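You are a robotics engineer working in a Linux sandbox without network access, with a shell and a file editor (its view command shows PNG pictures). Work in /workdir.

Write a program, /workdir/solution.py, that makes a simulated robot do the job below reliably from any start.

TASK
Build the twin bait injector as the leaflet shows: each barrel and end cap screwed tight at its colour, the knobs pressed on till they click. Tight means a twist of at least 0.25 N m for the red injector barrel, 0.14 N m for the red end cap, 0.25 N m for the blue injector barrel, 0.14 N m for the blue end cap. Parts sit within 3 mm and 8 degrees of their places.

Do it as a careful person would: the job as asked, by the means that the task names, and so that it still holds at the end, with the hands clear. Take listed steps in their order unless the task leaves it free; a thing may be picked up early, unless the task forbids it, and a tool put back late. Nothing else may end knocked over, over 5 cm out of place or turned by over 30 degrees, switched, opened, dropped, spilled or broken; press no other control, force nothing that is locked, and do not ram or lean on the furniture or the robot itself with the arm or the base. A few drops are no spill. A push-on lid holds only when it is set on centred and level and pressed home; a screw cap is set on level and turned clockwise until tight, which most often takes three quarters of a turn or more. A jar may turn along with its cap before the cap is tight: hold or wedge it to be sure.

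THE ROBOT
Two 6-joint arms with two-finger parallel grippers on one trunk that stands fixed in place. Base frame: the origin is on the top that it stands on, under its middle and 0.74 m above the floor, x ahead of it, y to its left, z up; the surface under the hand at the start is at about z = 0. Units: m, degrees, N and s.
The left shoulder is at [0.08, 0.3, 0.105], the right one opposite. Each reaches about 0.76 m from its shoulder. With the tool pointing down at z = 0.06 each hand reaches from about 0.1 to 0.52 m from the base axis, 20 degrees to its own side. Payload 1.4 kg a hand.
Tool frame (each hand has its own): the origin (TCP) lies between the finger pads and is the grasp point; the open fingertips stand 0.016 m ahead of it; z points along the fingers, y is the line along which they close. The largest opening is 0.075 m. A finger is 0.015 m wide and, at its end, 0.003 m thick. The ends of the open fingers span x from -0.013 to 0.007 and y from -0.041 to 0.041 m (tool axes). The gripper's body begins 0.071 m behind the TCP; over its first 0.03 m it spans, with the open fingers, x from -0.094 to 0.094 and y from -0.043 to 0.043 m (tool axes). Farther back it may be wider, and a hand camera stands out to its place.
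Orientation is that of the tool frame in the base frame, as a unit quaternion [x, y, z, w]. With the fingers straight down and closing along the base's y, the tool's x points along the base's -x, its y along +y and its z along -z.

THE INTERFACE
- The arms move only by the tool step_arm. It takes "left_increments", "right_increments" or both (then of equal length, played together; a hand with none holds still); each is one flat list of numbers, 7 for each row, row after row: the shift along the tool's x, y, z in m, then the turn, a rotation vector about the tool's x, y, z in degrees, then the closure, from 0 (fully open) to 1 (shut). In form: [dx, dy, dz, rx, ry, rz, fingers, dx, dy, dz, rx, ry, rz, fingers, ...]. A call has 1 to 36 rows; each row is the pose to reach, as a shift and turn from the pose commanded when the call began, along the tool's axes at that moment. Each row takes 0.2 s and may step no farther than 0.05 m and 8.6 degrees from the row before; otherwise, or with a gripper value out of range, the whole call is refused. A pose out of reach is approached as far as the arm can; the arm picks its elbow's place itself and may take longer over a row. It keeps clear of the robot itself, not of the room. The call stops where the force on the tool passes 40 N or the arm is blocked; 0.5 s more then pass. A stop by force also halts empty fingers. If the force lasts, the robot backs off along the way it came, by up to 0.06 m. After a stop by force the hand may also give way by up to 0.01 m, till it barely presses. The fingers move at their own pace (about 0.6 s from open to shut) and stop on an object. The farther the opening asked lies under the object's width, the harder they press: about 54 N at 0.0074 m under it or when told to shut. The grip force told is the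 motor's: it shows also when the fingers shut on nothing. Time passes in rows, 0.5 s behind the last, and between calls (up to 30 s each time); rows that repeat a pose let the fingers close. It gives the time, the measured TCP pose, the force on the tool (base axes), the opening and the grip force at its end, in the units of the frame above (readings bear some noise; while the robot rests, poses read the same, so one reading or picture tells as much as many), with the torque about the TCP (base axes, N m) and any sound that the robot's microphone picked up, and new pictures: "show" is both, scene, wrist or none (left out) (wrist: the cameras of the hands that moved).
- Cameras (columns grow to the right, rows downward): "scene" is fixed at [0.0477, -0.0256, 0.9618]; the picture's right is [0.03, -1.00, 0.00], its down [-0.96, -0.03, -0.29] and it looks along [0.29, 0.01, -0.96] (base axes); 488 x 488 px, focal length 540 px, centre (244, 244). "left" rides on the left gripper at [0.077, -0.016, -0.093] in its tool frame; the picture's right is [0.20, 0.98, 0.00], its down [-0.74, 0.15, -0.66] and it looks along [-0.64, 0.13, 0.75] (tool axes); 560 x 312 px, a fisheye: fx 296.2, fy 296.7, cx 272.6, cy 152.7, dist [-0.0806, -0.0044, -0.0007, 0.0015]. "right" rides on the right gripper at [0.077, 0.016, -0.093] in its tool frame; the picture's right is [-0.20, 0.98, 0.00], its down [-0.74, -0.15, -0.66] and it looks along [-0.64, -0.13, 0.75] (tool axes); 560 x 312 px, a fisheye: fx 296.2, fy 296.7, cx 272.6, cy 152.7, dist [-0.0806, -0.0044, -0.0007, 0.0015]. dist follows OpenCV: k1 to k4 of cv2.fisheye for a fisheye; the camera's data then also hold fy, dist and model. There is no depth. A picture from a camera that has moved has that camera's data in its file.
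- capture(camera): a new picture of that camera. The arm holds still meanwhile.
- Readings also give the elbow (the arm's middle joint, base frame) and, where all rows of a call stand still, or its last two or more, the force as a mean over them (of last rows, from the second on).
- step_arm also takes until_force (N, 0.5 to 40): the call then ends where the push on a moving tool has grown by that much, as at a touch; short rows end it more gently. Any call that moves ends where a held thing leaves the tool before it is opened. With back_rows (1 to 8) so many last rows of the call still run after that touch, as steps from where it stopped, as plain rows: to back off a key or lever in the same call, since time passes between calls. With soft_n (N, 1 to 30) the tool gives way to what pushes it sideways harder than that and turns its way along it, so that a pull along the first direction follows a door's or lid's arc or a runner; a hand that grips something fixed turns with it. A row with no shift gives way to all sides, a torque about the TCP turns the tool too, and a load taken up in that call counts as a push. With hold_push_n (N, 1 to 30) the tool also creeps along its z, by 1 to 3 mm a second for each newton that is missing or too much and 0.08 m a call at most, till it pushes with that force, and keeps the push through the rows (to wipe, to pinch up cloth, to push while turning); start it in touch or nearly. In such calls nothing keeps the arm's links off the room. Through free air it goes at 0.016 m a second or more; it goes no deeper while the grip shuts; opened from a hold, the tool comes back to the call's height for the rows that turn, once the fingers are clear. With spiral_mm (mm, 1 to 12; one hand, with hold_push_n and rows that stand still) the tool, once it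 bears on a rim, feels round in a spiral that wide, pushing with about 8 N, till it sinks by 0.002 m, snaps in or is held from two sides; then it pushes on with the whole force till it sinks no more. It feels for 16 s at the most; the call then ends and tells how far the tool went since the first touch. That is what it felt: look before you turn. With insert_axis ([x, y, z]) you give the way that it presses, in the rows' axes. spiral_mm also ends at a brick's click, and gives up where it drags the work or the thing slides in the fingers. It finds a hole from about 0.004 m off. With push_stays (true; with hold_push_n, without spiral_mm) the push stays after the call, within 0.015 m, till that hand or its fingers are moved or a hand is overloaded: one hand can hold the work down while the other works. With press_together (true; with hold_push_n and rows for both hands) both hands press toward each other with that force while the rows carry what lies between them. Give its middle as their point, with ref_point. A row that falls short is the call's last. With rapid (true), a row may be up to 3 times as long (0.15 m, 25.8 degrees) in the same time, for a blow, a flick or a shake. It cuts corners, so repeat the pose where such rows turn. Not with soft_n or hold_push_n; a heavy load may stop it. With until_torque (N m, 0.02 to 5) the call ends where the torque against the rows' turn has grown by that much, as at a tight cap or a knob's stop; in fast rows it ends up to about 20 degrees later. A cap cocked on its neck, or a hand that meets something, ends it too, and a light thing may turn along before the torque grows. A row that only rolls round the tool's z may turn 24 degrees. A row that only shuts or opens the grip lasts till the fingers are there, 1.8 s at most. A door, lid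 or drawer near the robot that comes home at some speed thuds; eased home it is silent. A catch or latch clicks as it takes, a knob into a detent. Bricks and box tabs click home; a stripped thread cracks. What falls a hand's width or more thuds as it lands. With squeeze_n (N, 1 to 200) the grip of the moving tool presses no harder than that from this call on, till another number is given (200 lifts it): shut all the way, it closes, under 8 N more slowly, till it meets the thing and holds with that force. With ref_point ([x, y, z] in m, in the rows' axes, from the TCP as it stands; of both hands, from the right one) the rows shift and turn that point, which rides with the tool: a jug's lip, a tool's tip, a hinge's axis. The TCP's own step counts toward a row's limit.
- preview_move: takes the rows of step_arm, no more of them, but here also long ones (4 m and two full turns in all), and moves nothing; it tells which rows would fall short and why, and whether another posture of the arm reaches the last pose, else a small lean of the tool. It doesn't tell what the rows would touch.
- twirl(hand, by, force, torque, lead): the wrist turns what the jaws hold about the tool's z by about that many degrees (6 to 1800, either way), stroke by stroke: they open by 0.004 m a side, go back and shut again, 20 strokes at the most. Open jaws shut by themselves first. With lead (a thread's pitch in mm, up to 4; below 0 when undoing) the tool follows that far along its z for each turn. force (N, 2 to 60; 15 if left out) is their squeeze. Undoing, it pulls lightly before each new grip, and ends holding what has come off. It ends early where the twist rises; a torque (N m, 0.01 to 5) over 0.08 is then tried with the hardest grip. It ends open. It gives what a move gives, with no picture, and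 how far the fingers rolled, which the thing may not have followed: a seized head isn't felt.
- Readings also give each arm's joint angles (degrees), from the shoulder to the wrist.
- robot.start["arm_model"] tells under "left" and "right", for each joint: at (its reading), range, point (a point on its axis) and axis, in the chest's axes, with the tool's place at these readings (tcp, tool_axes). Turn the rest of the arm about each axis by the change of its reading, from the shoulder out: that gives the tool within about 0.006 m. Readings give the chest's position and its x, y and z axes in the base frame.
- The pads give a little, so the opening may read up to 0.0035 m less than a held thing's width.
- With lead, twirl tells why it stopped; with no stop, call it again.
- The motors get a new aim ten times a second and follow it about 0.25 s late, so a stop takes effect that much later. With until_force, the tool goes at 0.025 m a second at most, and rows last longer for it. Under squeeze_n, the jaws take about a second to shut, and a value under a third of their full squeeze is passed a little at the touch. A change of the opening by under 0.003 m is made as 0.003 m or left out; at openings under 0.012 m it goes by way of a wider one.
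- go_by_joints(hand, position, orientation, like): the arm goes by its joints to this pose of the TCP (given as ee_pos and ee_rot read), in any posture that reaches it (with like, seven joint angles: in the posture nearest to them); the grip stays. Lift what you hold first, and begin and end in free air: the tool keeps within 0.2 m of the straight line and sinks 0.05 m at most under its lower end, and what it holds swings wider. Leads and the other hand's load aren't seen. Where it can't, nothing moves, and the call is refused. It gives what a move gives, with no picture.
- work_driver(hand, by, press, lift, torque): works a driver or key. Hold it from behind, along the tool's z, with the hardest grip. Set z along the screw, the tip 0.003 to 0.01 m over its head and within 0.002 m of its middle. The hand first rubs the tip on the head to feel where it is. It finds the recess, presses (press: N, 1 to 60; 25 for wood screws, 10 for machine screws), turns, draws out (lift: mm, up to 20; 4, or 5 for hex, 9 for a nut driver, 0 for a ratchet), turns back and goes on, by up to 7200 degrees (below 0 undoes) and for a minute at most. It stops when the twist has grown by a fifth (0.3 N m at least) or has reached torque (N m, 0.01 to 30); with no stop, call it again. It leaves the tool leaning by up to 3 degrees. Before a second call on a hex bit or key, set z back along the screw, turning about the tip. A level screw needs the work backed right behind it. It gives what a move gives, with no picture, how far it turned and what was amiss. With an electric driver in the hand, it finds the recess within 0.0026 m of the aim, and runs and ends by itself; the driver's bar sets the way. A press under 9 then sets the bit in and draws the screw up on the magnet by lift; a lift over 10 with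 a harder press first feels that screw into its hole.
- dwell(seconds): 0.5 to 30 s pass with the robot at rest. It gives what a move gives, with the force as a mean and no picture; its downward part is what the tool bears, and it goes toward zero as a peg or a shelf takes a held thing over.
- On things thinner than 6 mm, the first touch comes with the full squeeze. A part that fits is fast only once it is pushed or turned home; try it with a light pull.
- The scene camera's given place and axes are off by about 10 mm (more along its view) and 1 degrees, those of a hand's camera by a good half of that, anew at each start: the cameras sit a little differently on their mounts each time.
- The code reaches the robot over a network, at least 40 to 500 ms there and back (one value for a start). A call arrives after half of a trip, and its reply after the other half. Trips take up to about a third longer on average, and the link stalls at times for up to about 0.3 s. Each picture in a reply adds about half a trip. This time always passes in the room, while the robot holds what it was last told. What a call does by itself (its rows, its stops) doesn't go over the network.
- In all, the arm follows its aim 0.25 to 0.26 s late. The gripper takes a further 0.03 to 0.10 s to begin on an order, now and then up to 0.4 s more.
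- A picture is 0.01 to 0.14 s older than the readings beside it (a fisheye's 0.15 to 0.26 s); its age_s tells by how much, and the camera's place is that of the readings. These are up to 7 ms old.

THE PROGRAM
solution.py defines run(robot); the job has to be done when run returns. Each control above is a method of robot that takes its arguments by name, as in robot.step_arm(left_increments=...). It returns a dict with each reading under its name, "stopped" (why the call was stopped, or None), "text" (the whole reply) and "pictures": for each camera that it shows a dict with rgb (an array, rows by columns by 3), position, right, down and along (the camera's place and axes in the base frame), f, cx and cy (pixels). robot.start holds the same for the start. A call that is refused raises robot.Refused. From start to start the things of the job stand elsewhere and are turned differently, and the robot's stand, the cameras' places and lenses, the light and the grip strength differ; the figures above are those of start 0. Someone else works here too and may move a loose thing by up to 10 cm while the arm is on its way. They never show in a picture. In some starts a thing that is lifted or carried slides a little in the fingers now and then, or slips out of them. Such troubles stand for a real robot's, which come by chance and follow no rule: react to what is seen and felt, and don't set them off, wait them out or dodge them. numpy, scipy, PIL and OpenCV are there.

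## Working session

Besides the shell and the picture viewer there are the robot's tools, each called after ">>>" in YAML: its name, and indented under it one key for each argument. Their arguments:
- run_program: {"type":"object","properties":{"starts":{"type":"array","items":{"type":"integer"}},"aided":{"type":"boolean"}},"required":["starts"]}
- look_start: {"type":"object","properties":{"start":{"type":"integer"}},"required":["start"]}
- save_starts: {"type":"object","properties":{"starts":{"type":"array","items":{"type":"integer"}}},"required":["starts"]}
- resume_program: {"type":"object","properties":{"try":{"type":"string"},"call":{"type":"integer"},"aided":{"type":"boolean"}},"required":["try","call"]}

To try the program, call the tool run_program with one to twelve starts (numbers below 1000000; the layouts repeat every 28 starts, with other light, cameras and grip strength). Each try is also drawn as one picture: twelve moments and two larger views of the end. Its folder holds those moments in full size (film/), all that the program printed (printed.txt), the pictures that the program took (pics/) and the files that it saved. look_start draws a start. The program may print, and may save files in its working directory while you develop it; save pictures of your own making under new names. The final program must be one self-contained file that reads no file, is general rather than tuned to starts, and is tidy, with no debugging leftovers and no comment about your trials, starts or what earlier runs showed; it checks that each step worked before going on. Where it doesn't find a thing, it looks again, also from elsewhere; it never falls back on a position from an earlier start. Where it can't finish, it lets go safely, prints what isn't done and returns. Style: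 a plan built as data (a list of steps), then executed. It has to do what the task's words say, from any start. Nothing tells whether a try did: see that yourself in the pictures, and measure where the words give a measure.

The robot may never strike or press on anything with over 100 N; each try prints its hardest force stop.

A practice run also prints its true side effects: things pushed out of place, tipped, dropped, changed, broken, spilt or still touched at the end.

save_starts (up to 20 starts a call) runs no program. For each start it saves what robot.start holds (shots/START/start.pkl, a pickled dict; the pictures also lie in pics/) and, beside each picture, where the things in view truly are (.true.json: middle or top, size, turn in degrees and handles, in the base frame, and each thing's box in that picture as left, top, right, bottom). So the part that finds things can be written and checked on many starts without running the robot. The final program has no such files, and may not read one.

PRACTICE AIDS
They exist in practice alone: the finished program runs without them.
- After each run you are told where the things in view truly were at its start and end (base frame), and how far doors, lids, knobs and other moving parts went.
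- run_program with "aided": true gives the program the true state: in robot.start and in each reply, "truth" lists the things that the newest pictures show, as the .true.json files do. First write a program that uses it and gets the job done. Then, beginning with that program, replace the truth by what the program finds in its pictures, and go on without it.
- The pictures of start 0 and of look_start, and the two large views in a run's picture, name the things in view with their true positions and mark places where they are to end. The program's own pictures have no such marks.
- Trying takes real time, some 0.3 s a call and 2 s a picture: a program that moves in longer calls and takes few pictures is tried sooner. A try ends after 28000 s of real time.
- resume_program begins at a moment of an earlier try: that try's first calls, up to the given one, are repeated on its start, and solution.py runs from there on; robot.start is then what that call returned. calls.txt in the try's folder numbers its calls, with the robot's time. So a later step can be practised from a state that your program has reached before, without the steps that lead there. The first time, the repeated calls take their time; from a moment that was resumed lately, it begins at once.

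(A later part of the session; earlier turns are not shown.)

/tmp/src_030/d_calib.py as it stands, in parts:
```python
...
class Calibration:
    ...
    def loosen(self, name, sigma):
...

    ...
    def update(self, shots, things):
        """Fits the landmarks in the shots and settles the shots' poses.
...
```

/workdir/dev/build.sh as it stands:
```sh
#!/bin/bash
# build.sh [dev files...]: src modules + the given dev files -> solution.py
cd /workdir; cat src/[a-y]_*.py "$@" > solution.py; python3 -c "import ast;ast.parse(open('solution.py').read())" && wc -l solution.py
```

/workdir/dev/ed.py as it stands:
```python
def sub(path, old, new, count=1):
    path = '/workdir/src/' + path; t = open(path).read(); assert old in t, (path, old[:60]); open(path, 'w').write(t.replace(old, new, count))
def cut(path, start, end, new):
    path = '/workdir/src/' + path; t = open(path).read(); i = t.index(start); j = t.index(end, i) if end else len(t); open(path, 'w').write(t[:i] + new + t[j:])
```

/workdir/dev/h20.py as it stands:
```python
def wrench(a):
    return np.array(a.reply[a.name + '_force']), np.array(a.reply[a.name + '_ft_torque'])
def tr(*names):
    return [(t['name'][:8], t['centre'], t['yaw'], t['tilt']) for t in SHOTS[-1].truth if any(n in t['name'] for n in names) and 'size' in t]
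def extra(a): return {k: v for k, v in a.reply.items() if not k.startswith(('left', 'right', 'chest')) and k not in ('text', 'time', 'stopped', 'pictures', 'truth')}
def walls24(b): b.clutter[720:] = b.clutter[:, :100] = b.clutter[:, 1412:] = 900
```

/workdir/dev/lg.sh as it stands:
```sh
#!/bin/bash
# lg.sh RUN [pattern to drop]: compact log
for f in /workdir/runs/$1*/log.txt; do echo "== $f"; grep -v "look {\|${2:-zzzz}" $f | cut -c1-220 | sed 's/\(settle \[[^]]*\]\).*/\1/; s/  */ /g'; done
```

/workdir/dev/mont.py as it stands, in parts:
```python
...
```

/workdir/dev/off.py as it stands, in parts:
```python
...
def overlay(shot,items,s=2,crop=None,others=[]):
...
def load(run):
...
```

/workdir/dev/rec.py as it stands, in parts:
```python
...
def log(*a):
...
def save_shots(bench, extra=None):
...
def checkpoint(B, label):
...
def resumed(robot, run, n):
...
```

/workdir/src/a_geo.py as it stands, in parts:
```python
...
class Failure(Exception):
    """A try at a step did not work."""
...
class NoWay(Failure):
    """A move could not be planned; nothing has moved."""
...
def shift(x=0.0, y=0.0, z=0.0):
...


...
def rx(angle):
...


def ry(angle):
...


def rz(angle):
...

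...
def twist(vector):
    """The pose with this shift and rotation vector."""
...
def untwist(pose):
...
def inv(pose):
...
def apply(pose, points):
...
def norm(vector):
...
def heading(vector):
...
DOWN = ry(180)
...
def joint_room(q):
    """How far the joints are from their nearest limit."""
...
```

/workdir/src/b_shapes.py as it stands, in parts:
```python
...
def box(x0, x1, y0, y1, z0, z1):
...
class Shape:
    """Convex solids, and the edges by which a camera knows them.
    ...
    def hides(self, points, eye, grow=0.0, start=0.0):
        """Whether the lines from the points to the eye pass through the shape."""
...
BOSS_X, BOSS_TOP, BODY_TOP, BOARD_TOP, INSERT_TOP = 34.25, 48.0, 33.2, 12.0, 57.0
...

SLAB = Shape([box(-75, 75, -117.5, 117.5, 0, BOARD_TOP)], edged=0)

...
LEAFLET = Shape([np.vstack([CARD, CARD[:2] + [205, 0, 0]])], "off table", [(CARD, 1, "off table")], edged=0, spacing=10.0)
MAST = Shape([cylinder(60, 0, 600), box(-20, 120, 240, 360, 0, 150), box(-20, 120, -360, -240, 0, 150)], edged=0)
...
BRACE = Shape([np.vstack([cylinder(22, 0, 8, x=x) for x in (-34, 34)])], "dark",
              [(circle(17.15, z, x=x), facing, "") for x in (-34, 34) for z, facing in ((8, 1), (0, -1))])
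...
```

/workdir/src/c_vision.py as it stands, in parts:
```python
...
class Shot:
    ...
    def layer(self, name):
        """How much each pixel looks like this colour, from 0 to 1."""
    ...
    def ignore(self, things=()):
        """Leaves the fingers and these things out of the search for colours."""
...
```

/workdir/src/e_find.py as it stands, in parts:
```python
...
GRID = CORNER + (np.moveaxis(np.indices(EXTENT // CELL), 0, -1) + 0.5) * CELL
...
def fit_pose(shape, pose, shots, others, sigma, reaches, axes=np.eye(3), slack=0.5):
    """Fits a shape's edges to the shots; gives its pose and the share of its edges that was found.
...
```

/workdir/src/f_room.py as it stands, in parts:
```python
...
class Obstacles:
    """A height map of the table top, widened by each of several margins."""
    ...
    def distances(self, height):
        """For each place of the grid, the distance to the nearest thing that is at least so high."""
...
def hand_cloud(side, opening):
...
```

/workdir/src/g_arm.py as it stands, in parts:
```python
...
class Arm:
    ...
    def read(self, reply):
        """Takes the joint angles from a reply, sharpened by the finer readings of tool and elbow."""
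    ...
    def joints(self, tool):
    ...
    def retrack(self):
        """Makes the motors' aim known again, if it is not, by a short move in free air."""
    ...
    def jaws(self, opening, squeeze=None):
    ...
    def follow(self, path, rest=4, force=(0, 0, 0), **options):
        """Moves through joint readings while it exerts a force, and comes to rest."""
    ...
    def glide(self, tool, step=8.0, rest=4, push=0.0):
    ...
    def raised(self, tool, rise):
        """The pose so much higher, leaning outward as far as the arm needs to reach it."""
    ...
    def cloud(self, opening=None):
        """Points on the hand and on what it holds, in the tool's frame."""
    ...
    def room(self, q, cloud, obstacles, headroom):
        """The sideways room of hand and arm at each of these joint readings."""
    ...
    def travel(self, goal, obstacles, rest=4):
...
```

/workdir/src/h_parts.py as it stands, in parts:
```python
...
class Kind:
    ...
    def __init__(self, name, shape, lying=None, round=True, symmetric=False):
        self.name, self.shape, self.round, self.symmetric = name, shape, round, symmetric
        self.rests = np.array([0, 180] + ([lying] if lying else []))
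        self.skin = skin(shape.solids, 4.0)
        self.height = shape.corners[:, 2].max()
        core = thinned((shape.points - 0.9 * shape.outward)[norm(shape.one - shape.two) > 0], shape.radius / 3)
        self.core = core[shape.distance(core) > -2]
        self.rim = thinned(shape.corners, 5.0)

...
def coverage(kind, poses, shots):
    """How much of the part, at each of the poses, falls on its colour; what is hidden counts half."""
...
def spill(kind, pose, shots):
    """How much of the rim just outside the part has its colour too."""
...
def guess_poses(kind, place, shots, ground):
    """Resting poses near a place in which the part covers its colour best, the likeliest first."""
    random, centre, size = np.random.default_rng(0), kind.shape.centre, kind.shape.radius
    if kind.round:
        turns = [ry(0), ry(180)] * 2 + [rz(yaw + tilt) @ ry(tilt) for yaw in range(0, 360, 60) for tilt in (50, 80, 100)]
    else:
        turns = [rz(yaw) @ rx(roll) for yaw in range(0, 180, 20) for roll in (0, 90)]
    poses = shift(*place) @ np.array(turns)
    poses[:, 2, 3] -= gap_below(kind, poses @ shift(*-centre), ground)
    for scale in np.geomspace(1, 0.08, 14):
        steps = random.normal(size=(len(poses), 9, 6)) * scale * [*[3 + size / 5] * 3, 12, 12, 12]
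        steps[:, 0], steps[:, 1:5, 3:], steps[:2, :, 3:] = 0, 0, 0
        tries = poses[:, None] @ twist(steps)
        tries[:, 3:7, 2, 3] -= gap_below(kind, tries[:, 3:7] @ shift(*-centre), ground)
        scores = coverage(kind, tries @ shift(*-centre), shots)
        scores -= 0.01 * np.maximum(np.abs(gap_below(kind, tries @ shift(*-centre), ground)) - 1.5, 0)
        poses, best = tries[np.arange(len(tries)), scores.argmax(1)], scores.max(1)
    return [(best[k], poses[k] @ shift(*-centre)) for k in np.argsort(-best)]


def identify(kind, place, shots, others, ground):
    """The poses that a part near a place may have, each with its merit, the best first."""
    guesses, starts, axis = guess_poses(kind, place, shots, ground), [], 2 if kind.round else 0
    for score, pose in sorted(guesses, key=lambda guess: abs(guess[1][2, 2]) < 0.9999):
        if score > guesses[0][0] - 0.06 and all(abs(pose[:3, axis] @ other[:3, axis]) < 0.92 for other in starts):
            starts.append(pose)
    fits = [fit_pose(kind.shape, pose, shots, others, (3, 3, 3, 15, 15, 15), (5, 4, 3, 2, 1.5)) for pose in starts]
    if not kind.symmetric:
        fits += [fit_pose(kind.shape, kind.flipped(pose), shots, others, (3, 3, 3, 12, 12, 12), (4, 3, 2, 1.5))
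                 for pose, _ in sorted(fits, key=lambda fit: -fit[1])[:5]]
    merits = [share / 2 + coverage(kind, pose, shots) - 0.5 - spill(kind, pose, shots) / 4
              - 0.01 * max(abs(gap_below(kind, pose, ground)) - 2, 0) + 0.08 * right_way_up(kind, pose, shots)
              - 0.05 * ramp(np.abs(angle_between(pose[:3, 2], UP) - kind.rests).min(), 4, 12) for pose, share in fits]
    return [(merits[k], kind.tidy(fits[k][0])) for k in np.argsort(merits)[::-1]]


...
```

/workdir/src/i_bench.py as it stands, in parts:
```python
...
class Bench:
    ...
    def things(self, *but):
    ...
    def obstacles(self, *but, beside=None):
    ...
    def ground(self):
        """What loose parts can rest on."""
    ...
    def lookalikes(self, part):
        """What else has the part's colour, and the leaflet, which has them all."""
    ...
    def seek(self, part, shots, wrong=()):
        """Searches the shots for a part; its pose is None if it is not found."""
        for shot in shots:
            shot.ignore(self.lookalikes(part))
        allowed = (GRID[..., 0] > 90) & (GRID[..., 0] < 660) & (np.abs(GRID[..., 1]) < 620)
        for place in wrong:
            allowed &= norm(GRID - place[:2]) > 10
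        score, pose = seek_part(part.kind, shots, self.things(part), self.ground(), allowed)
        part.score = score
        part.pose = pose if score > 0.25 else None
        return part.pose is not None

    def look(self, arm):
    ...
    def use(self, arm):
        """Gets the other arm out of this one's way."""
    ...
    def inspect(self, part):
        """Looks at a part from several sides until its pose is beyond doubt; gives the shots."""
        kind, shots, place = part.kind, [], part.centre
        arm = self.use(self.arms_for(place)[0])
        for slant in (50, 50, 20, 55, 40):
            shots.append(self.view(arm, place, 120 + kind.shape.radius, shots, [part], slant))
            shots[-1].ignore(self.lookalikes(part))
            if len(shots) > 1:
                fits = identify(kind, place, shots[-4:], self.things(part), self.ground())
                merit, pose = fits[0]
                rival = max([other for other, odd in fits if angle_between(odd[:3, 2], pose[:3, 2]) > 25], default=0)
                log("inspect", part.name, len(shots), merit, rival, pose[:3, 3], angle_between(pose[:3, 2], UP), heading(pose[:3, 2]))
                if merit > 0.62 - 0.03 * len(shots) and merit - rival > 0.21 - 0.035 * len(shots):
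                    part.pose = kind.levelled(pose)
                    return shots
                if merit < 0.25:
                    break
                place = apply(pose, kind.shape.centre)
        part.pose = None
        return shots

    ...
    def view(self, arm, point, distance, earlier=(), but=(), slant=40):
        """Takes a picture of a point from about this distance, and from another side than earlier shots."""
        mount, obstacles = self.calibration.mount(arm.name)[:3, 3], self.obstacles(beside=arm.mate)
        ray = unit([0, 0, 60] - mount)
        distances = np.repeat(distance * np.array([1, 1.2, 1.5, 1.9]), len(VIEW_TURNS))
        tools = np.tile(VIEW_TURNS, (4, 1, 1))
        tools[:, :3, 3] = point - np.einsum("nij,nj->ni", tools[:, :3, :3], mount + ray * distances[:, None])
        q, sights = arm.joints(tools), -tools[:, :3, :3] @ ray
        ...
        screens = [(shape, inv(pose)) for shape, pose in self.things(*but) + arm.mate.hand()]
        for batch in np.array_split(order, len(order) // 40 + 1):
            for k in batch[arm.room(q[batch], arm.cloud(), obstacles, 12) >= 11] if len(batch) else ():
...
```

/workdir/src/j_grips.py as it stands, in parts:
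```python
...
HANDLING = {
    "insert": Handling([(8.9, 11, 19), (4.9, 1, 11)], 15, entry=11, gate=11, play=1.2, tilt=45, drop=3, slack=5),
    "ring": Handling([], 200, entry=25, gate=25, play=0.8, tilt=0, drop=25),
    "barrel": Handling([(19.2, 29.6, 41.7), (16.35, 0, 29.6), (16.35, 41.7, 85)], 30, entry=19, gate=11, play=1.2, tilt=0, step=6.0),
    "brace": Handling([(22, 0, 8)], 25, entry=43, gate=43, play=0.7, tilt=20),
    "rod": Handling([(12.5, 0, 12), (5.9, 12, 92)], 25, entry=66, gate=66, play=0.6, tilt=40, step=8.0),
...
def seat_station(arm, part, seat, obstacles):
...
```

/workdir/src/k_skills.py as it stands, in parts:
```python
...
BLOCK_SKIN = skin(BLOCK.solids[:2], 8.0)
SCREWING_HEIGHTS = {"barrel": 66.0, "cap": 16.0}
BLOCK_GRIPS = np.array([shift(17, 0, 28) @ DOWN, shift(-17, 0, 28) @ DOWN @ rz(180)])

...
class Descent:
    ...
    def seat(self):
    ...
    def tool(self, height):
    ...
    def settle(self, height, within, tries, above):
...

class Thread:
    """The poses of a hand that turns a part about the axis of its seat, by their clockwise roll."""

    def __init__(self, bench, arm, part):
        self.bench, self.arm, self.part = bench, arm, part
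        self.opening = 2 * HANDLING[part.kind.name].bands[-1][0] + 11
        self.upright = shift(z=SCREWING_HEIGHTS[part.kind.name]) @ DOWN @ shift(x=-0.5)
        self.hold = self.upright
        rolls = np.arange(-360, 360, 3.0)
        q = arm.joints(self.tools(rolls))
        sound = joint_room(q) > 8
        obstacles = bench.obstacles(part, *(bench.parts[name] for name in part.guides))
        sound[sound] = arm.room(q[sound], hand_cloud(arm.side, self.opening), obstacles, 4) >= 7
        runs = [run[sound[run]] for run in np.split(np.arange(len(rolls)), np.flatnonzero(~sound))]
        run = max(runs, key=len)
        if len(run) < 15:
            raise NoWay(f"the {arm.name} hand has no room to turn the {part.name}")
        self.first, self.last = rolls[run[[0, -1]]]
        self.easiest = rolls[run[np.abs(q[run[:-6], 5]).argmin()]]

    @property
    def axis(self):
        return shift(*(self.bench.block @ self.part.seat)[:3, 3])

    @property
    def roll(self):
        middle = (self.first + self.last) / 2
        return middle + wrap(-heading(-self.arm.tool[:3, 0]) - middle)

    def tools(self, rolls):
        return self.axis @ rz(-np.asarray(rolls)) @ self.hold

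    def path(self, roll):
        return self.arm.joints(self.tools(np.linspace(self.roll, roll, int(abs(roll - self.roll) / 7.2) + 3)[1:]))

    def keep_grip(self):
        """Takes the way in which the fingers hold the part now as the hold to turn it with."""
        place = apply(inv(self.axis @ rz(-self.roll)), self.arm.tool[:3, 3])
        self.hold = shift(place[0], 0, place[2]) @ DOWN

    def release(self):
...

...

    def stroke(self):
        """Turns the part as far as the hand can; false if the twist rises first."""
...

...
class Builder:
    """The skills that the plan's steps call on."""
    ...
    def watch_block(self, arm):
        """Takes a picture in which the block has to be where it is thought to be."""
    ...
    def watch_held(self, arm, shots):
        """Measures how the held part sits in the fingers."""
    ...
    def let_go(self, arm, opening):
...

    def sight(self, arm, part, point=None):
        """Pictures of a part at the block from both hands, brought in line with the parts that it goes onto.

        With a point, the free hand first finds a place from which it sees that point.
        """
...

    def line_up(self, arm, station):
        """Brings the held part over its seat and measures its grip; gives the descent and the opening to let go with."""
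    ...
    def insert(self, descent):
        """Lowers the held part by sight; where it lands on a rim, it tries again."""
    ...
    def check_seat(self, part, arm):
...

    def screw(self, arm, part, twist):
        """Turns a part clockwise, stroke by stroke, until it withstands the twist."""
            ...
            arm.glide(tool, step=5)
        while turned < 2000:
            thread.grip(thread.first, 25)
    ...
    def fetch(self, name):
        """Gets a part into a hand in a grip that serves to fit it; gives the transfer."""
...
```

```bash
cd /workdir; python3 - <<'EOF'
import sys; sys.path.insert(0,'dev')
from ed import *
cut('k_skills.py', 'class Thread:', '    def stroke(self):', '''class Thread:
    """The poses of a hand that turns a part about the axis of its seat, by their clockwise roll."""

    def __init__(self, bench, arm, part):
        self.bench, self.arm, self.part = bench, arm, part
        self.width, self.height, self.aside = *SCREWING[part.kind.name], 0.0
        self.obstacles = bench.obstacles(part, *(bench.parts[name] for name in part.guides))
        rolls = np.arange(-129, 130, 3.0)
        q = arm.joints(self.tools(rolls))
        sound = joint_room(q) > 8
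        sound[sound] = arm.room(q[sound], hand_cloud(arm.side, self.width + 11), self.obstacles, 4) >= 7
        run = max((run[sound[run]] for run in np.split(np.arange(len(rolls)), np.flatnonzero(~sound))), key=len)
        if len(run) < 15:
            raise NoWay(f"the {arm.name} hand has no room to turn the {part.name}")
        self.first, self.last = rolls[run[[0, -1]]]
        self.easiest = np.clip(0, self.first, self.last - 20)

    @property
    def axis(self):
        place = (self.bench.block @ self.part.seat)[:3, 3]
        return shift(*place) @ rz(heading(place - [60, 300 * self.arm.side, 0]))

    @property
    def roll(self):
        return -heading(-(inv(self.axis) @ self.arm.tool)[:3, 0])

    def tools(self, rolls):
        return self.axis @ rz(-np.asarray(rolls)) @ shift(self.aside, 0, self.height) @ DOWN

    def path(self, roll):
        return self.arm.joints(self.tools(np.linspace(self.roll, roll, int(abs(roll - self.roll) / 7.2) + 3)[1:]))

    def release(self):
        self.arm.jaws(self.width + 11)
        self.arm.retrack()

    def grip(self, roll, squeeze):
        """Rolls the open fingers round the part and closes them on it."""
        arm, self.aside = self.arm, 0.0
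        arm.follow(self.path(roll), rest=3)
        self.bench.calibration.loosen("block", (0.5, 0.5, 0.4))
        self.bench.look(arm)
        if norm(arm.tool[:3, 3] - self.tools(roll)[:3, 3]) > 1.5:
            arm.settle(self.tools(roll), 1.0, 3)
        arm.jaws(0, squeeze)
        if not -4 < arm.width - self.width < 2:
            raise Failure(f"the {self.part.name} was not gripped for turning")
        self.aside = (rz(self.roll) @ inv(self.axis) @ arm.tool)[0, 3]

''')
sub('k_skills.py', '''SCREWING_HEIGHTS = {"barrel": 66.0, "cap": 16.0}
''', '''SCREWING = {"barrel": (32.7, 77.0), "cap": (41.6, 16.0)}
''')
cut('k_skills.py', '    def screw(self', '        while turned', '''    def screw(self, name, twist):
        """Turns a part clockwise, stroke by stroke, until it withstands the twist."""
        bench, part, turned = self.bench, self.bench.parts[name], 0
        arm = bench.use(bench.arms[part.side])
        thread = Thread(bench, arm, part)
        log("screw", part.name, thread.first, thread.last, thread.easiest)
        arm.opening = thread.width + 11
        arm.travel(arm.joints(arm.raised(thread.tools(thread.first), 35)), thread.obstacles)
        self.watch_block(arm)
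        arm.glide(thread.tools(thread.first), step=5)
''')
EOF
cat > dev/e23.py <<'EOF'
def run(robot):
    B, b = resumed(robot, '044_start24', 333)
    try:
        a = b.arms['right']; p = a.held; d, op = B.line_up(a, seat_station(a, p, b.block @ p.seat, b.obstacles(p))); B.insert(d)
        B.let_go(a, op); B.check_seat(p, a); log(tr('blue inj'))
        B.screw(p.name, .25); B.check_seat(p, a); log(tr('inj', 'block')); b.use(a); checkpoint(B, 'blue barrel tight')
        t = B.fetch('brace'); a = t.arm; p = a.held; checkpoint(B, 'fetched'); d, op = B.line_up(a, t.sink); B.insert(d); b.look(a); log(tr('brace'))
        B.let_go(a, op); B.check_seat(p, a); log(tr('brace')); b.use(a); checkpoint(B, 'brace')
    except Exception: log(traceback.format_exc()[-1000:])
    save_shots(b)
EOF
dev/build.sh dev/rec.py dev/h20.py dev/e23.py
```

```text
2275 solution.py
```

>>> resume_program:
  try: "044_start24"
  call: 333
  aided: true

```text
start 24: the program ran to its end; ended at 1209 s after 163 calls; force stops 0; side effects: none; picture: runs/045_start24/film.png
truly, at the start (base frame, m): blending block middle [0.288, 0.044, 0.024], turned -152.0 degrees; nozzle insert middle [0.24, 0.371, 0.01], turned -84.0 degrees; seal ring middle [0.274, 0.301, 0.023], turned -90.0 degrees; plunger rod middle [0.397, 0.225, 0.067], turned -90.0 degrees; barrel brace middle [0.217, 0.264, 0.024], turned -90.0 degrees; nozzle insert middle [0.31, -0.145, 0.01], turned 46.0 degrees; seal ring middle [0.236, -0.294, 0.023], turned -86.0 degrees; plunger rod middle [0.354, -0.21, 0.067], turned -86.0 degrees; link bar middle [0.177, -0.259, 0.024], turned -86.0 degrees; red injector barrel middle [0.397, 0.301, 0.055], turned -90.0 degrees; red end cap middle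 [0.313, 0.367, 0.008], turned 126.0 degrees; push knob middle [0.342, 0.266, 0.023], turned 98.0 degrees; blue injector barrel middle [0.38, -0.304, 0.031], turned -167.0 degrees; blue end cap middle [0.312, -0.34, 0.015], turned -160.0 degrees; push knob middle [0.249, -0.124, 0.012], turned 174.0 degrees; injector parts board middle [0.309, 0.263, 0.012], turned -90.0 degrees
truly, at the end (base frame, m): blending block middle [0.228, 0.026, 0.024], turned -90.0 degrees; seal ring middle [0.229, 0.06, 0.036], turned -168.0 degrees; plunger rod middle [0.397, 0.225, 0.067], turned -90.0 degrees; barrel brace middle [0.217, 0.263, 0.024], turned -90.0 degrees; plunger rod middle [0.354, -0.21, 0.067], turned -86.0 degrees; link bar middle [0.176, -0.259, 0.024], turned -86.0 degrees; red injector barrel middle [0.228, 0.06, 0.08], turned -76.0 degrees; red end cap middle [0.313, 0.367, 0.008], turned 126.0 degrees; push knob middle [0.342, 0.266, 0.023], turned 98.0 degrees; blue injector barrel middle [0.228, -0.008, 0.08], turned -10.0 degrees; blue end cap middle [0.312, -0.34, 0.015], turned -160.0 degrees; push knob middle [0.249, -0.124, 0.012], turned 174.0 degrees; blue t-shirt middle [0.304, 0.537, 0.03], its own corners (two of the hem, then the upper outer ends) [[0.338, 0.65, 0.003], [0.246, 0.542, 0.002], [0.261, 0.528, 0.014], [0.379, 0.576, 0.001]], the middle of its top edge [0.275, 0.474, 0.005], 19% lying open; leaflet middle [0.555, 0.026, 0.133], turned -87.0 degrees; injector parts board middle [0.309, 0.263, 0.012], turned -90.0 degrees; injector parts board middle [0.268, -0.254, 0.012], turned -86.0 degrees
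```

```bash
cd /workdir; dev/lg.sh 045 settle
```

```text
== /workdir/runs/045_start24/log.txt
 338 813 7 held 0.75 [ 1.36 1.2 -0.07 0.26 -0.17 0.01]
 345 828 7 held 0.78 [ 0.03 -0.03 0.31 -0.04 -0.01 0.01]
 350 844 8 dipped -5.05 [ 0.05 0.1 0.01 -1.04 0.08 0.05]
 351 846 8 lowered 5.58 [-0.26 0.62 -0.03 0.24 0.28 0.12]
 355 851 8 check blue barrel 0.73 [ 0.21 0.15 4.61 -0.09 0.07 -0. ]
 355 851 8 [('blue inj', [0.228, -0.008, 0.085], 1.0, 0)]
 356 856 8 screw blue barrel -117.0 114.0 0.0
 366 882 9 stroke True 111.74 228.74 [-2.41 0.64 0.27 -0.72 -0.51 -0. ]
 374 907 9 stroke True 111.69 457.43 [-1.56 0.5 0.59 -0.41 -0.45 -0. ]
 382 932 9 stroke True 112.53 686.96 [-1.7 0.24 0.82 -0.39 -0.36 -0. ]
 390 956 10 stroke True 111.79 915.75 [-1.82 0.59 1.79 -0.5 -0.35 -0. ]
 398 981 10 stroke False 54.24 1086.99 [-1.29 -0.7 1.68 -0.18 -0.69 -0. ]
 405 993 10 tighten 1.2 0.99 0.19 [0.04, 0.01, 0.25] 
 406 994 10 tighten 1.8 1.53 0.43 [-0.09, 0.13, 0.41] 
 407 995 10 tighten 2.4 1.91 1.05 [-0.17, 0.11, 0.47] 
 408 997 10 tighten 2.4 2.02 1.47 [-0.15, 0.06, 0.5] 
 413 1002 10 check blue barrel 0.82 [0.07 0.44 0.87 0.45 0.29 0.1 ]
 413 1002 10 [('blending', [0.228, 0.026, 0.024], -90.0, 0), ('red inje', [0.228, 0.06, 0.08], -76.0, 0), ('blue inj', [0.228, -0.008, 0.08], -10.0, 0), ('injector', [0.268, -0.254, 0.012], -86.0, 0)]
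 413 1002 10 CHECKPOINT 413 blue barrel tight
 419 1017 11 inspect brace 2 0.01 -0.04 [206.8 279.63 19.47] 31.38 159.66
 466 1121 16 inspect brace 2 0.25 0 [ 682.18 -227.12 22.48] 72.06 -4.96
 470 1131 17 inspect brace 2 0.36 0 [ 680.09 -219.52 17.2 ] 57.24 0.01
 472 1140 17 inspect brace 3 0.28 0 [ 690.44 -225.22 22.46] 89.38 -1.11
 474 1146 18 inspect brace 4 0.29 0 [ 688.93 -213.72 22.35] 85.49 -0.21
 476 1150 18 inspect brace 5 0.3 0 [ 690.17 -219.01 22.75] 89.88 0.56
 480 1160 20 inspect brace 2 0.44 0 [ 678.87 -225. 18.38] 56.21 -0.08
 482 1169 21 inspect brace 3 0.3 0 [ 689.15 -222.68 22.36] 85.51 0.31
 484 1176 21 inspect brace 4 0.31 0 [ 689.51 -224.97 21.8 ] 85.52 -0.32
 486 1179 22 inspect brace 5 0.2 0 [ 685.26 -213.87 27.36] 64.01 -7.54
 490 1192 25 inspect brace 2 0.26 0.21 [ 685.86 -220.99 19.5 ] 56.73 -11.32
 492 1200 25 inspect brace 3 0.29 0 [ 683.05 -214.11 26.58] 75.77 0.51
 494 1205 26 inspect brace 4 0.29 0.16 [ 689.03 -209.95 21.46] 84.15 -2.63
 496 1209 26 inspect brace 5 0.32 0 [ 685.17 -219.26 21.05] 75.43 -0.29
 496 1209 26 Traceback (most recent call last):
 File "solution.py", line 2272, in run
 t = B.fetch('brace'); a = t.arm; p = a.held; checkpoint(B, 'fetched'); d, op = B.line_up(a, t.sink); B.insert(d); b.look(a); log(tr('brace'))
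 File "solution.py", line 2179, in fetch
 self.bench.locate(part)
 ~~~~~~~~~~~~~~~~~^^^^^^
 File "solution.py", line 1570, in locate
 raise Failure(f"the {part.name} was not found")
<run_path>.Failure: the brace was not found
```

```bash
cd /workdir; cat > dev/w1.py <<'EOF'
exec(open('/workdir/dev/off.py').read())
cal,S,D=load('045'); ims=[]
for s in S:
    if s.n in (415,416,417,418,419):
        s.ignore(); ims.append(np.hstack([s.rgb.clip(0,255).astype(np.uint8), np.dstack([s.layer('dark')*255]*3).astype(np.uint8)])); print(s.n, s.rgb[150,280])
cv2.imwrite('/workdir/v/a.png', np.vstack(ims)[...,::-1])
EOF
python3 dev/w1.py; sed -n 110,215p src/c_vision.py
```

```text
417 [196.36 152.94  97.92]
419 [156.31 186.7  159.39]
            return near(18, 5, 5) * ramp(saturation, 0.52, 0.66)
        if name == "red":
            return near(358, 9, 7) * ramp(saturation, 0.3, 0.55)
        if name == "blue":
            return near(228, 14, 7) * ramp(saturation, 0.3, 0.55)
        if name == "red patch":
            return near(357, 14, 12) * ramp(saturation, 0.25, 0.5)
        if name == "blue patch":
            return near(220, 16, 14) * ramp(saturation, 0.25, 0.5)
        if name == "paper":
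            return ramp(saturation, 0.26, 0.18) * ramp(value, 70, 100)
        plain = ramp(saturation, 0.24, 0.13)
        if name in ("black", "dark"):
            brightest = 80 if name == "black" else 110
            return np.maximum(plain * ramp(value, brightest + 25, brightest),
                              near(35, 30, 30) * ramp(saturation, 0.65, 0.55) * ramp(value, 62, 45))
        return plain * ramp(value, 55, 85)

    def visible_edges(self, shape, view, others):
        """The shape's edge samples in sight, and which of them border on the background."""
        eye = inv(view)[:3, 3]
        sight = eye - shape.points
        one, two = np.sum(shape.one * sight, 1) > 0, np.sum(shape.two * sight, 1) > 0
        chosen = np.flatnonzero((one != two) | (one & two & shape.sharp))
        chosen = chosen[self.in_frame(self.project(apply(view, shape.points[chosen])))]
        chosen = chosen[~shape.hides(shape.points[chosen], eye, grow=-0.15)]
        for other, other_view in others:
            local = inv(other_view) @ view
            middle = apply(other_view, other.centre)
            rays = unit(apply(view, shape.points[chosen]))
            close = np.flatnonzero(norm(np.cross(rays, middle)) < other.radius + 2)
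            if len(close) and other.distance(apply(local, eye)) > 1:
                hidden = other.hides(apply(local, shape.points[chosen[close]]), apply(local, eye), grow=0.8, start=0.012)
                chosen = np.delete(chosen, close[hidden])
        outline = one[chosen] != two[chosen]
        beside = shape.points[chosen[outline]] + 1.0 * shape.outward[chosen[outline]]
        outline[outline] = ~shape.hides(beside, eye, start=-np.inf)
        return chosen, outline

    def edges(self, shape, view, reach, others):
        """Seeks the shape's edges within reach pixels of where the view (camera from shape) puts them.

        Gives how each sample moves across its edge with a twist of the shape, how far off its edge
        lies, and how many were sought. A long reach goes by colour, a short one by contrast.
        """
        chosen, outline = self.visible_edges(shape, view, others)
        colours = np.where(outline, shape.colour, shape.inside[chosen])
        if reach > 3:
            chosen, colours = chosen[colours != ""], colours[colours != ""]
        points = shape.points[chosen]
        uv = self.project(apply(view, points))
        moves = np.stack([self.project(apply(view, points + 0.01 * axis)) - uv for axis in np.eye(3)], 2) / 0.01
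        tangent = unit(np.einsum("nij,nj->ni", moves, shape.tangents[chosen]))
        normal = tangent[:, ::-1] * [1, -1]
        slope = np.einsum("ni,nij->nj", normal, moves)
        sign = np.where(np.sum(slope * shape.outward[chosen], 1) < 0, -1, 1)[:, None]
        normal, slope = normal * sign, slope * sign
        steps = np.arange(-reach - 1.5, reach + 1.6, 0.5)
        lines = (uv[:, None, None] + steps[:, None] * normal[:, None, None]
                 + np.array([-1, 0, 1])[:, None, None] * tangent[:, None, None])
        if reach > 3:
            profile = np.zeros(lines.shape[::2])
            for colour in set(colours):
                profile[colours == colour] = sample(self.layer(colour), lines[colours == colour]).mean(1)
            contrast = 40 * (profile[:, :-4] - profile[:, 4:])
            steps = steps[2:-2]
        else:
            profile = sample(self.rgb, lines, cv2.INTER_CUBIC).mean(1)
            contrast = norm(profile[:, 2:] - profile[:, :-2])
            steps = steps[1:-1]
        offset, strength = best_peaks(contrast, steps, reach)
        found = strength > 7
        rows = np.hstack([slope, np.radians(np.cross(points, slope))])
        return rows[found], offset[found], len(chosen)


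def best_peaks(contrast, steps, reach):
    """The strongest peak of each profile, nearer ones preferred, to a fraction of a step."""
    before, here, after = contrast[:, :-2], contrast[:, 1:-1], contrast[:, 2:]
    merit = ((here >= before) & (here > after)) * here * np.exp(-0.8 * (steps[1:-1] / reach) ** 2)
    row, best = np.arange(len(contrast)), merit.argmax(1)
    before, here, after = before[row, best], here[row, best], after[row, best]
    offset = steps[1:-1][best] + np.clip(0.25 * (before - after) / np.minimum(before - 2 * here + after, -1e-6), -0.5, 0.5)
    return offset, np.where(merit[row, best] > 0, here, 0)


def robust_step(groups, prior, away, reach):
    """The change of the unknowns that best fits groups of (rows, offsets), and the information on them.

    The prior is an information matrix; the unknowns now stand `away` from its mean.
    """
    step, information = np.zeros(len(prior)), prior
    for scale in (reach / 2, reach / 4, reach / 6 + 0.1, reach / 8 + 0.15):
        information, pull = prior.copy(), -prior @ away
        for rows, offsets in groups:
            weight = 1 / (1 + ((rows @ step - offsets) / scale) ** 2) / (1 + len(offsets) / 40)
            weight /= (0.25 + reach / 12) ** 2
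            information += (rows.T * weight) @ rows
            pull += rows.T @ (weight * offsets)
        step = np.linalg.solve(information, pull)
    return step, information
```

View /workdir/v/a.png

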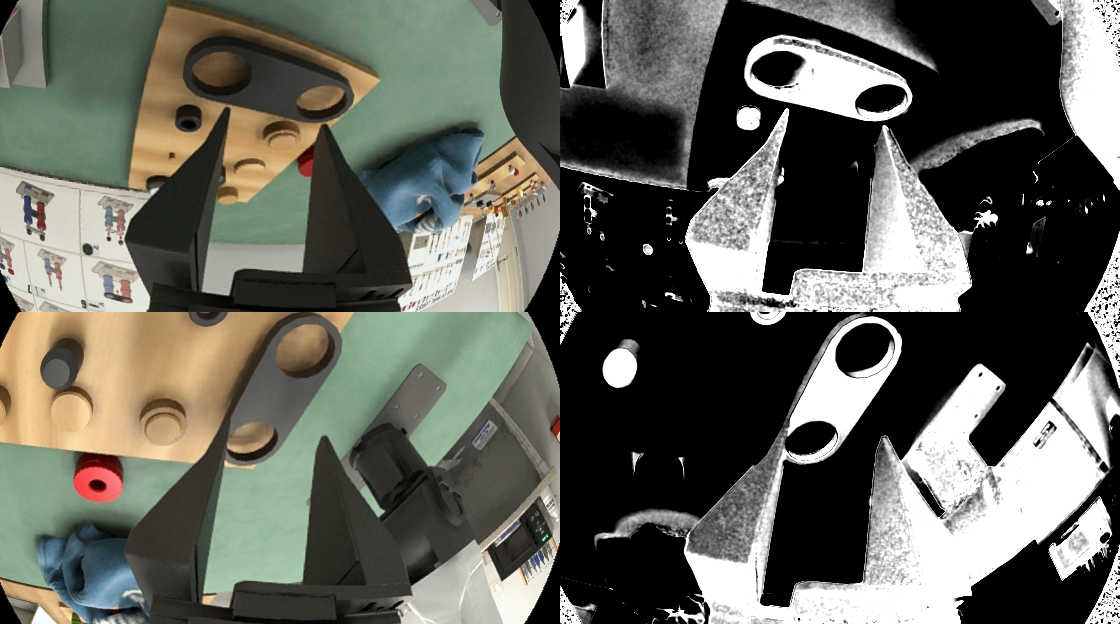

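```bash
cd /workdir; cat >> dev/off.py <<'EOF'
class _R: pass
def bench_ck(run, n, start=24):
    D=pickle.load(open(glob.glob('/workdir/runs/%s*/ck_%d.pkl'%(run,n))[0],'rb')); r=_R(); r.start=pickle.load(open('/workdir/shots/%d/start.pkl'%start,'rb')); B=Builder(r); b=B.bench; c=b.calibration
    c.state,c.covariance,c.known=D['cal']; b.fixed=[(MAST,np.eye(4)),(LEAFLET,D['fixed'])]; b.clutter=D['clutter'].astype(np.float32)
    for k,d in D['parts'].items(): b.parts[k].__dict__.update(d)
    for k,d in D['arms'].items(): b.arms[k].__dict__.update(d); b.arms[k].held=b.parts[d['held']] if d['held'] else None
    return B,b
log=print
EOF
cat > dev/w1.py <<'EOF'
exec(open('/workdir/dev/off.py').read())
cal,S,D=load('045'); B,b=bench_ck('045',413); p=b.parts['brace']; S=[s for s in S if s.n in (417,419)]
for s in S: s.ignore(b.lookalikes(p))
print(untwist(p.pose), len(p.kind.core), coverage(p.kind,p.pose,S), spill(p.kind,p.pose,S))
pose,share=fit_pose(BRACE,p.pose,S,b.things(p),(3,3,3,15,15,15),(5,4,3,2,1.5)); print(untwist(pose),share,coverage(p.kind,pose,S))
for sc,g in guess_poses(p.kind,p.centre,S,b.ground())[:6]: print(sc,untwist(g))
cv2.imwrite('/workdir/v/a.png',np.hstack([overlay(s,[(BRACE,pose)],2,220) for s in S]+[cv2.resize(np.dstack([S[0].mask*255]*3).astype(np.uint8),(440,440))])[...,::-1])
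EOF
python3 dev/w1.py
```

```text
[212.89 262.81  20.55  -0.33   0.3  -90.25] 16 0.7669022 0.0035665133
[212.81 263.34  21.15  -0.33   0.05 -90.41] 0.9603729603729604 0.7929371
0.66220933 [205.33 277.39  16.66 -25.07 -16.57  67.87]
0.6588434 [174.44 258.59  20.12 -11.22   2.72  15.01]
0.6547045 [203.77 266.47  18.28  -6.39 -12.66  82.3 ]
0.6193912 [163.97 253.8   30.41  96.37   9.65  19.29]
0.5988651 [166.1  256.52  32.    90.     0.     0.  ]
0.596068 [220.23 254.24  16.64   3.45  12.41 146.42]
```

View /workdir/v/a.png

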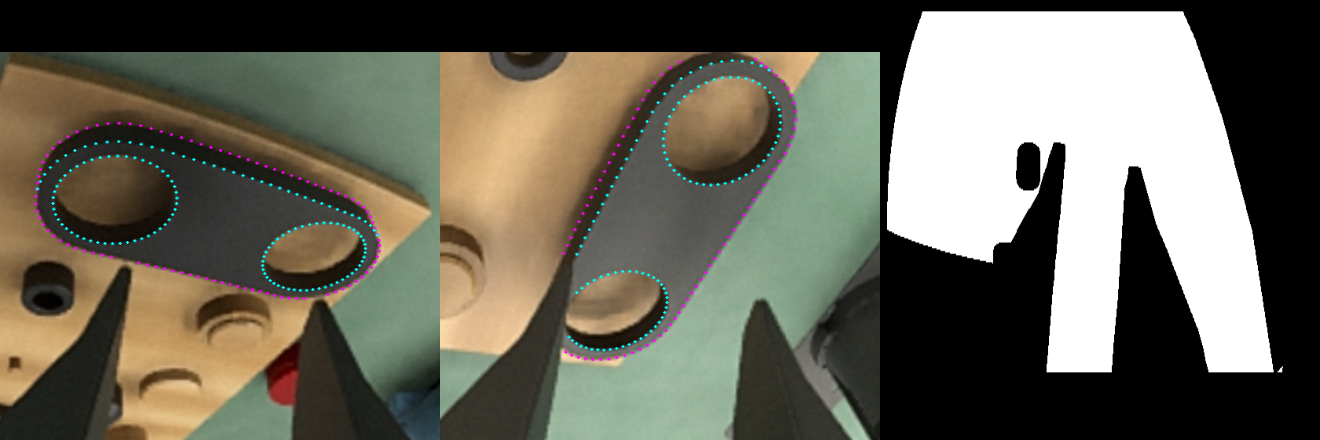

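```bash
cd /workdir; python3 - <<'EOF'
import sys; sys.path.insert(0,'dev')
from ed import *
sub('h_parts.py', '''[norm(shape.one - shape.two) > 0], shape.radius / 3)''', '''[norm(shape.one - shape.two) > 0], shape.radius / (3 if round else 7))''')
sub('h_parts.py', '''    if kind.round:
        turns = [ry(0), ry(180)] * 2 + [rz(yaw + tilt) @ ry(tilt) for yaw in range(0, 360, 60) for tilt in (50, 80, 100)]
    else:
        turns = [rz(yaw) @ rx(roll) for yaw in range(0, 180, 20) for roll in (0, 90)]
''', '''    if kind.round:
        turns = [ry(0), ry(180)] * 2 + [rz(yaw + tilt) @ ry(tilt) for yaw in range(0, 360, 60) for tilt in (50, 80, 100)]
    else:
        turns = [rz(yaw) @ rx(roll) for roll in (0, 0, 90) for yaw in range(0, 180, 20)]
''')
sub('h_parts.py', '''* scale * [*[3 + size / 5] * 3, 12, 12, 12]''', '''* scale * [*[3 + size / 5] * 3, *[12 if kind.round else 4] * 2, 12]''')
sub('h_parts.py', '''def identify(kind, place, shots, others, ground):
    """The poses that a part near a place may have, each with its merit, the best first."""
    guesses, starts, axis = guess_poses(kind, place, shots, ground), [], 2 if kind.round else 0
''', '''def identify(kind, place, shots, others, ground, known=()):
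    """The poses that a part near a place may have, each with its merit, the best first."""
    guesses, starts, axis = guess_poses(kind, place, shots, ground), [], 2 if kind.round else 0
''')
sub('h_parts.py', '''(5, 4, 3, 2, 1.5)) for pose in starts]''', '''(5, 4, 3, 2, 1.5)) for pose in [*known, *starts]]''')
sub('i_bench.py', '''self.things(part), self.ground())
                merit''', '''self.things(part), self.ground(), [part.pose])
                merit''')
sub('b_shapes.py', '''SLAB = Shape([box(-75, 75, -117.5, 117.5, 0, BOARD_TOP)], edged=0)''', '''SLAB = Shape([box(-75, 75, -117.5, 117.5, 0, BOARD_TOP), box(-45, 45, -100, -84, 0, 20)], edged=0)''')
sub('i_bench.py', '''        allowed = (GRID[..., 0] > 90) & (GRID[..., 0] < 660) & (np.abs(GRID[..., 1]) < 620)
''', '''        allowed = (GRID[..., 0] > 90) & (Obstacles([], self.clutter, widened=False).distances(200) > 40)
''')
EOF
cat > dev/w1.py <<'EOF'
exec(open('/workdir/dev/off.py').read())
cal,S,D=load('045'); B,b=bench_ck('045',413); p=b.parts['brace']; S=[s for s in S if s.n in (417,419)]
for s in S: s.ignore(b.lookalikes(p))
print(len(p.kind.core))
for off in ([0,0,0],[10,5,0],[-8,12,0],[0,-20,0]):
  print([(round(m,2),untwist(g).round()) for m,g in identify(p.kind,p.centre+off,S,b.things(p),b.ground())[:2]])
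EOF
python3 dev/w1.py
cat > dev/e23.py <<'EOF'
def run(robot):
    B, b = resumed(robot, '045_start24', 413)
    try:
        t = B.fetch('brace'); a = t.arm; p = a.held; checkpoint(B, 'fetched'); d, op = B.line_up(a, t.sink); B.insert(d); b.look(a); log(tr('brace'))
        B.let_go(a, op); B.check_seat(p, a); log(tr('brace')); b.use(a); checkpoint(B, 'brace')
        t = B.fetch('rod at red'); a = t.arm; p = a.held; checkpoint(B, 'fetched'); d, op = B.line_up(a, t.sink); B.insert(d); b.look(a); log(tr('rod'))
        B.let_go(a, op); B.check_seat(p, a); log(tr('rod')); b.use(a); checkpoint(B, 'rod')
    except Exception: log(traceback.format_exc()[-1000:])
    save_shots(b)
EOF
dev/build.sh dev/rec.py dev/h20.py dev/e23.py
```

```text
80
[(np.float64(0.71), array([213., 263.,  21.,   0.,   0.,  90.]))]
[(np.float64(0.71), array([213., 263.,  21.,   0.,   0.,  90.]))]
[(np.float64(0.71), array([213., 263.,  21.,   0.,   0.,  90.])), (np.float64(0.01), array([164., 246.,  35.,  -2.,  13.,  24.]))]
[(np.float64(0.07), array([210., 211.,  18.,   5.,  -4.,  85.])), (np.float64(0.03), array([225., 215.,  21.,   3.,  -1., 114.]))]
2274 solution.py
```

>>> resume_program:
  try: "045_start24"
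  call: 413
  aided: true

```text
start 24: the program ran to its end; ended at 1042 s after 16 calls; force stops 0; side effects: twin brace is still touched; picture: runs/046_start24/film.png
truly, at the start (base frame, m): blending block middle [0.288, 0.044, 0.024], turned -152.0 degrees; nozzle insert middle [0.24, 0.371, 0.01], turned -84.0 degrees; seal ring middle [0.274, 0.301, 0.023], turned -90.0 degrees; plunger rod middle [0.397, 0.225, 0.067], turned -90.0 degrees; barrel brace middle [0.217, 0.264, 0.024], turned -90.0 degrees; nozzle insert middle [0.31, -0.145, 0.01], turned 46.0 degrees; seal ring middle [0.236, -0.294, 0.023], turned -86.0 degrees; plunger rod middle [0.354, -0.21, 0.067], turned -86.0 degrees; link bar middle [0.177, -0.259, 0.024], turned -86.0 degrees; red injector barrel middle [0.397, 0.301, 0.055], turned -90.0 degrees; red end cap middle [0.313, 0.367, 0.008], turned 126.0 degrees; push knob middle [0.342, 0.266, 0.023], turned 98.0 degrees; blue injector barrel middle [0.38, -0.304, 0.031], turned -167.0 degrees; blue end cap middle [0.312, -0.34, 0.015], turned -160.0 degrees; push knob middle [0.249, -0.124, 0.012], turned 174.0 degrees; injector parts board middle [0.309, 0.263, 0.012], turned -90.0 degrees
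truly, at the end (base frame, m): blending block middle [0.228, 0.026, 0.024], turned -90.0 degrees; seal ring middle [0.229, 0.06, 0.036], turned -168.0 degrees; plunger rod middle [0.397, 0.225, 0.067], turned -90.0 degrees; barrel brace middle [0.228, 0.028, 0.133], turned -90.0 degrees; plunger rod middle [0.354, -0.21, 0.067], turned -86.0 degrees; link bar middle [0.176, -0.259, 0.024], turned -86.0 degrees; red injector barrel middle [0.228, 0.06, 0.08], turned -76.0 degrees; red end cap middle [0.313, 0.367, 0.008], turned 126.0 degrees; push knob middle [0.342, 0.266, 0.023], turned 98.0 degrees; blue injector barrel middle [0.228, -0.008, 0.08], turned -10.0 degrees; blue end cap middle [0.312, -0.34, 0.015], turned -160.0 degrees; push knob middle [0.249, -0.124, 0.012], turned 174.0 degrees; injector parts board middle [0.309, 0.263, 0.012], turned -90.0 degrees; injector parts board middle [0.268, -0.254, 0.012], turned -86.0 degrees; leaflet middle [0.555, 0.026, 0.133], turned -87.0 degrees
```

```bash
cd /workdir; dev/lg.sh 046
```

```text
== /workdir/runs/046_start24/log.txt
 419 1017 2 inspect brace 2 0.76 0 [212.95 263.25 21.04] 0.3 21.37
 419 1017 3 plan brace left 1.75 True [223.84 25.38 79. ] [ 1.19 0. 9.94 -0. -170. -0. ]
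 421 1025 3 take brace 0.89 [ 0. -0. 0.08] [ 0.09 0.03 -0.17]
 423 1031 3 settle [-0.4 -0.77 0.15]
 424 1033 3 gripped 43.3 23.1 44 [-0.62 0. -0.14 0. 0.2 0. ]
 426 1036 3 held 0.75 [ 0.6 -0.61 0.33 0.27 0.02 -0.11]
 426 1036 3 CHECKPOINT 426 fetched
 429 1042 13 Traceback (most recent call last):
 File "solution.py", line 2269, in run
 t = B.fetch('brace'); a = t.arm; p = a.held; checkpoint(B, 'fetched'); d, op = B.line_up(a, t.sink); B.insert(d); b.look(a); log(tr('brace'))
 ~~~~~~~~~^^^^^^^^^^^
 File "solution.py", line 2091, in line_up
 self.watch_held(arm, self.sight(arm, part, apply(descent.seat, [0, 0, HANDLING[part.kind.name].entry + 8])))
 ~~~~~~~~~~^^^^^^^^^^^^^^^^^^^^^^^^^^^^^^^^^^^^^^^^^^^^^^^^^^^^^^^^^^^^^^^^^^^^^^^^^^^^
 File "solution.py", line 2074, in sight
 shots.append(bench.look(watcher) if point is None else bench.view(watcher, point, 190, shots, [part, *guides], 65))
 ~~~~~~~~~~^^^^^^^^^^^^^^^^^^^^^^^^^^^^^^^^^^^^^^^^^^^^^^^^^
 File "solution.py", line 1598, in view
 raise Failure("no free view")
<run_path>.Failure: no free view
```

```bash
cd /workdir; python3 - <<'EOF'
import sys; sys.path.insert(0,'dev')
from ed import *
sub('k_skills.py', '''        self.watch_held(arm, self.sight(arm, part, apply(descent.seat, [0, 0, HANDLING[part.kind.name].entry + 8])))
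''', '''        self.watch_held(arm, self.sight(arm, part, HANDLING[part.kind.name].entry + 8))
''')
sub('k_skills.py', '''    def sight(self, arm, part, point=None):''', '''    def sight(self, arm, part, height=None):''')
sub('k_skills.py', '''With a point, the free hand first finds a place from which it sees that point.''', '''With a height, the free hand first finds a place from which it sees the part so far above its seat.''')
sub('k_skills.py', '''        shots.append(bench.look(watcher) if point is None else bench.view(watcher, point, 190, shots, [part, *guides], 65))
''', '''        if height is None:
            shots.append(bench.look(watcher))
        else:
            ends = apply(bench.block @ part.seat, [[x * (not part.kind.round), 0, height] for x in (-BOSS_X, BOSS_X)])
            shots.append(bench.view(watcher, ends[np.argmax(ends[:, 1] * watcher.side)], 190, shots, [part, *guides], 65))
''')
cut('i_bench.py', '        for batch in np.array_split', 'raise Failure("no free view")', '''        back_up = []
        for batch in np.array_split(order, len(order) // 40 + 1):
            for k in batch[arm.room(q[batch], arm.cloud(), obstacles, 12) >= 11] if len(batch) else ():
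                eye = apply(tools[k], mount)
                hidden = max(shape.hides(apply(back, spots), apply(back, eye), start=0.06).sum() for shape, back in screens)
                back_up.append((hidden, len(back_up), k))
                if hidden <= 1 or len(back_up) > 150:
                    back_up.sort()
                    with suppress(NoWay):
                        arm.travel(q[back_up.pop(0)[2]], obstacles)
                        return self.look(arm)
        ''')
EOF
tail -22 src/i_bench.py
cat > dev/e23.py <<'EOF'
def run(robot):
    B, b = resumed(robot, '046_start24', 426)
    try:
        a = b.arms['left']; p = a.held; d, op = B.line_up(a, seat_station(a, p, b.block @ p.seat, b.obstacles(p))); B.insert(d); b.look(a); log(tr('brace'))
        B.let_go(a, op); B.check_seat(p, a); log(tr('brace')); b.use(a); checkpoint(B, 'brace')
        t = B.fetch('rod at red'); a = t.arm; p = a.held; checkpoint(B, 'fetched'); d, op = B.line_up(a, t.sink); B.insert(d); b.look(a); log(tr('rod'))
        B.let_go(a, op); B.check_seat(p, a); log(tr('rod')); b.use(a); checkpoint(B, 'rod')
    except Exception: log(traceback.format_exc()[-1000:])
    save_shots(b)
EOF
dev/build.sh dev/rec.py dev/h20.py dev/e23.py
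```

```text
        q, sights = arm.joints(tools), -tools[:, :3, :3] @ ray
        merit = -distances / 30 - np.abs(q - arm.q).max(1) / 60 - np.abs(angle_between(sights, UP) - slant) / 12
        if earlier:
            merit += np.min([np.minimum(angle_between(sights, shot.camera[:3, 3] - point), 65) for shot in earlier], 0) / 10
        if arm.mate.held:
            merit -= 6 * np.abs(sights @ arm.mate.tool[:3, 1]) ** 2
        order = np.flatnonzero(joint_room(q) > 4)
        order = order[np.argsort(-merit[order])]
        spots = point + 6 * np.vstack([np.eye(3), -np.eye(3)[:2]])
        screens = [(shape, inv(pose)) for shape, pose in self.things(*but) + arm.mate.hand()]
        back_up = []
        for batch in np.array_split(order, len(order) // 40 + 1):
            for k in batch[arm.room(q[batch], arm.cloud(), obstacles, 12) >= 11] if len(batch) else ():
                eye = apply(tools[k], mount)
                hidden = max(shape.hides(apply(back, spots), apply(back, eye), start=0.06).sum() for shape, back in screens)
                back_up.append((hidden, len(back_up), k))
                if hidden <= 1 or len(back_up) > 150:
                    back_up.sort()
                    with suppress(NoWay):
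                        arm.travel(q[back_up.pop(0)[2]], obstacles)
                        return self.look(arm)
        raise Failure("no free view")
2280 solution.py
```

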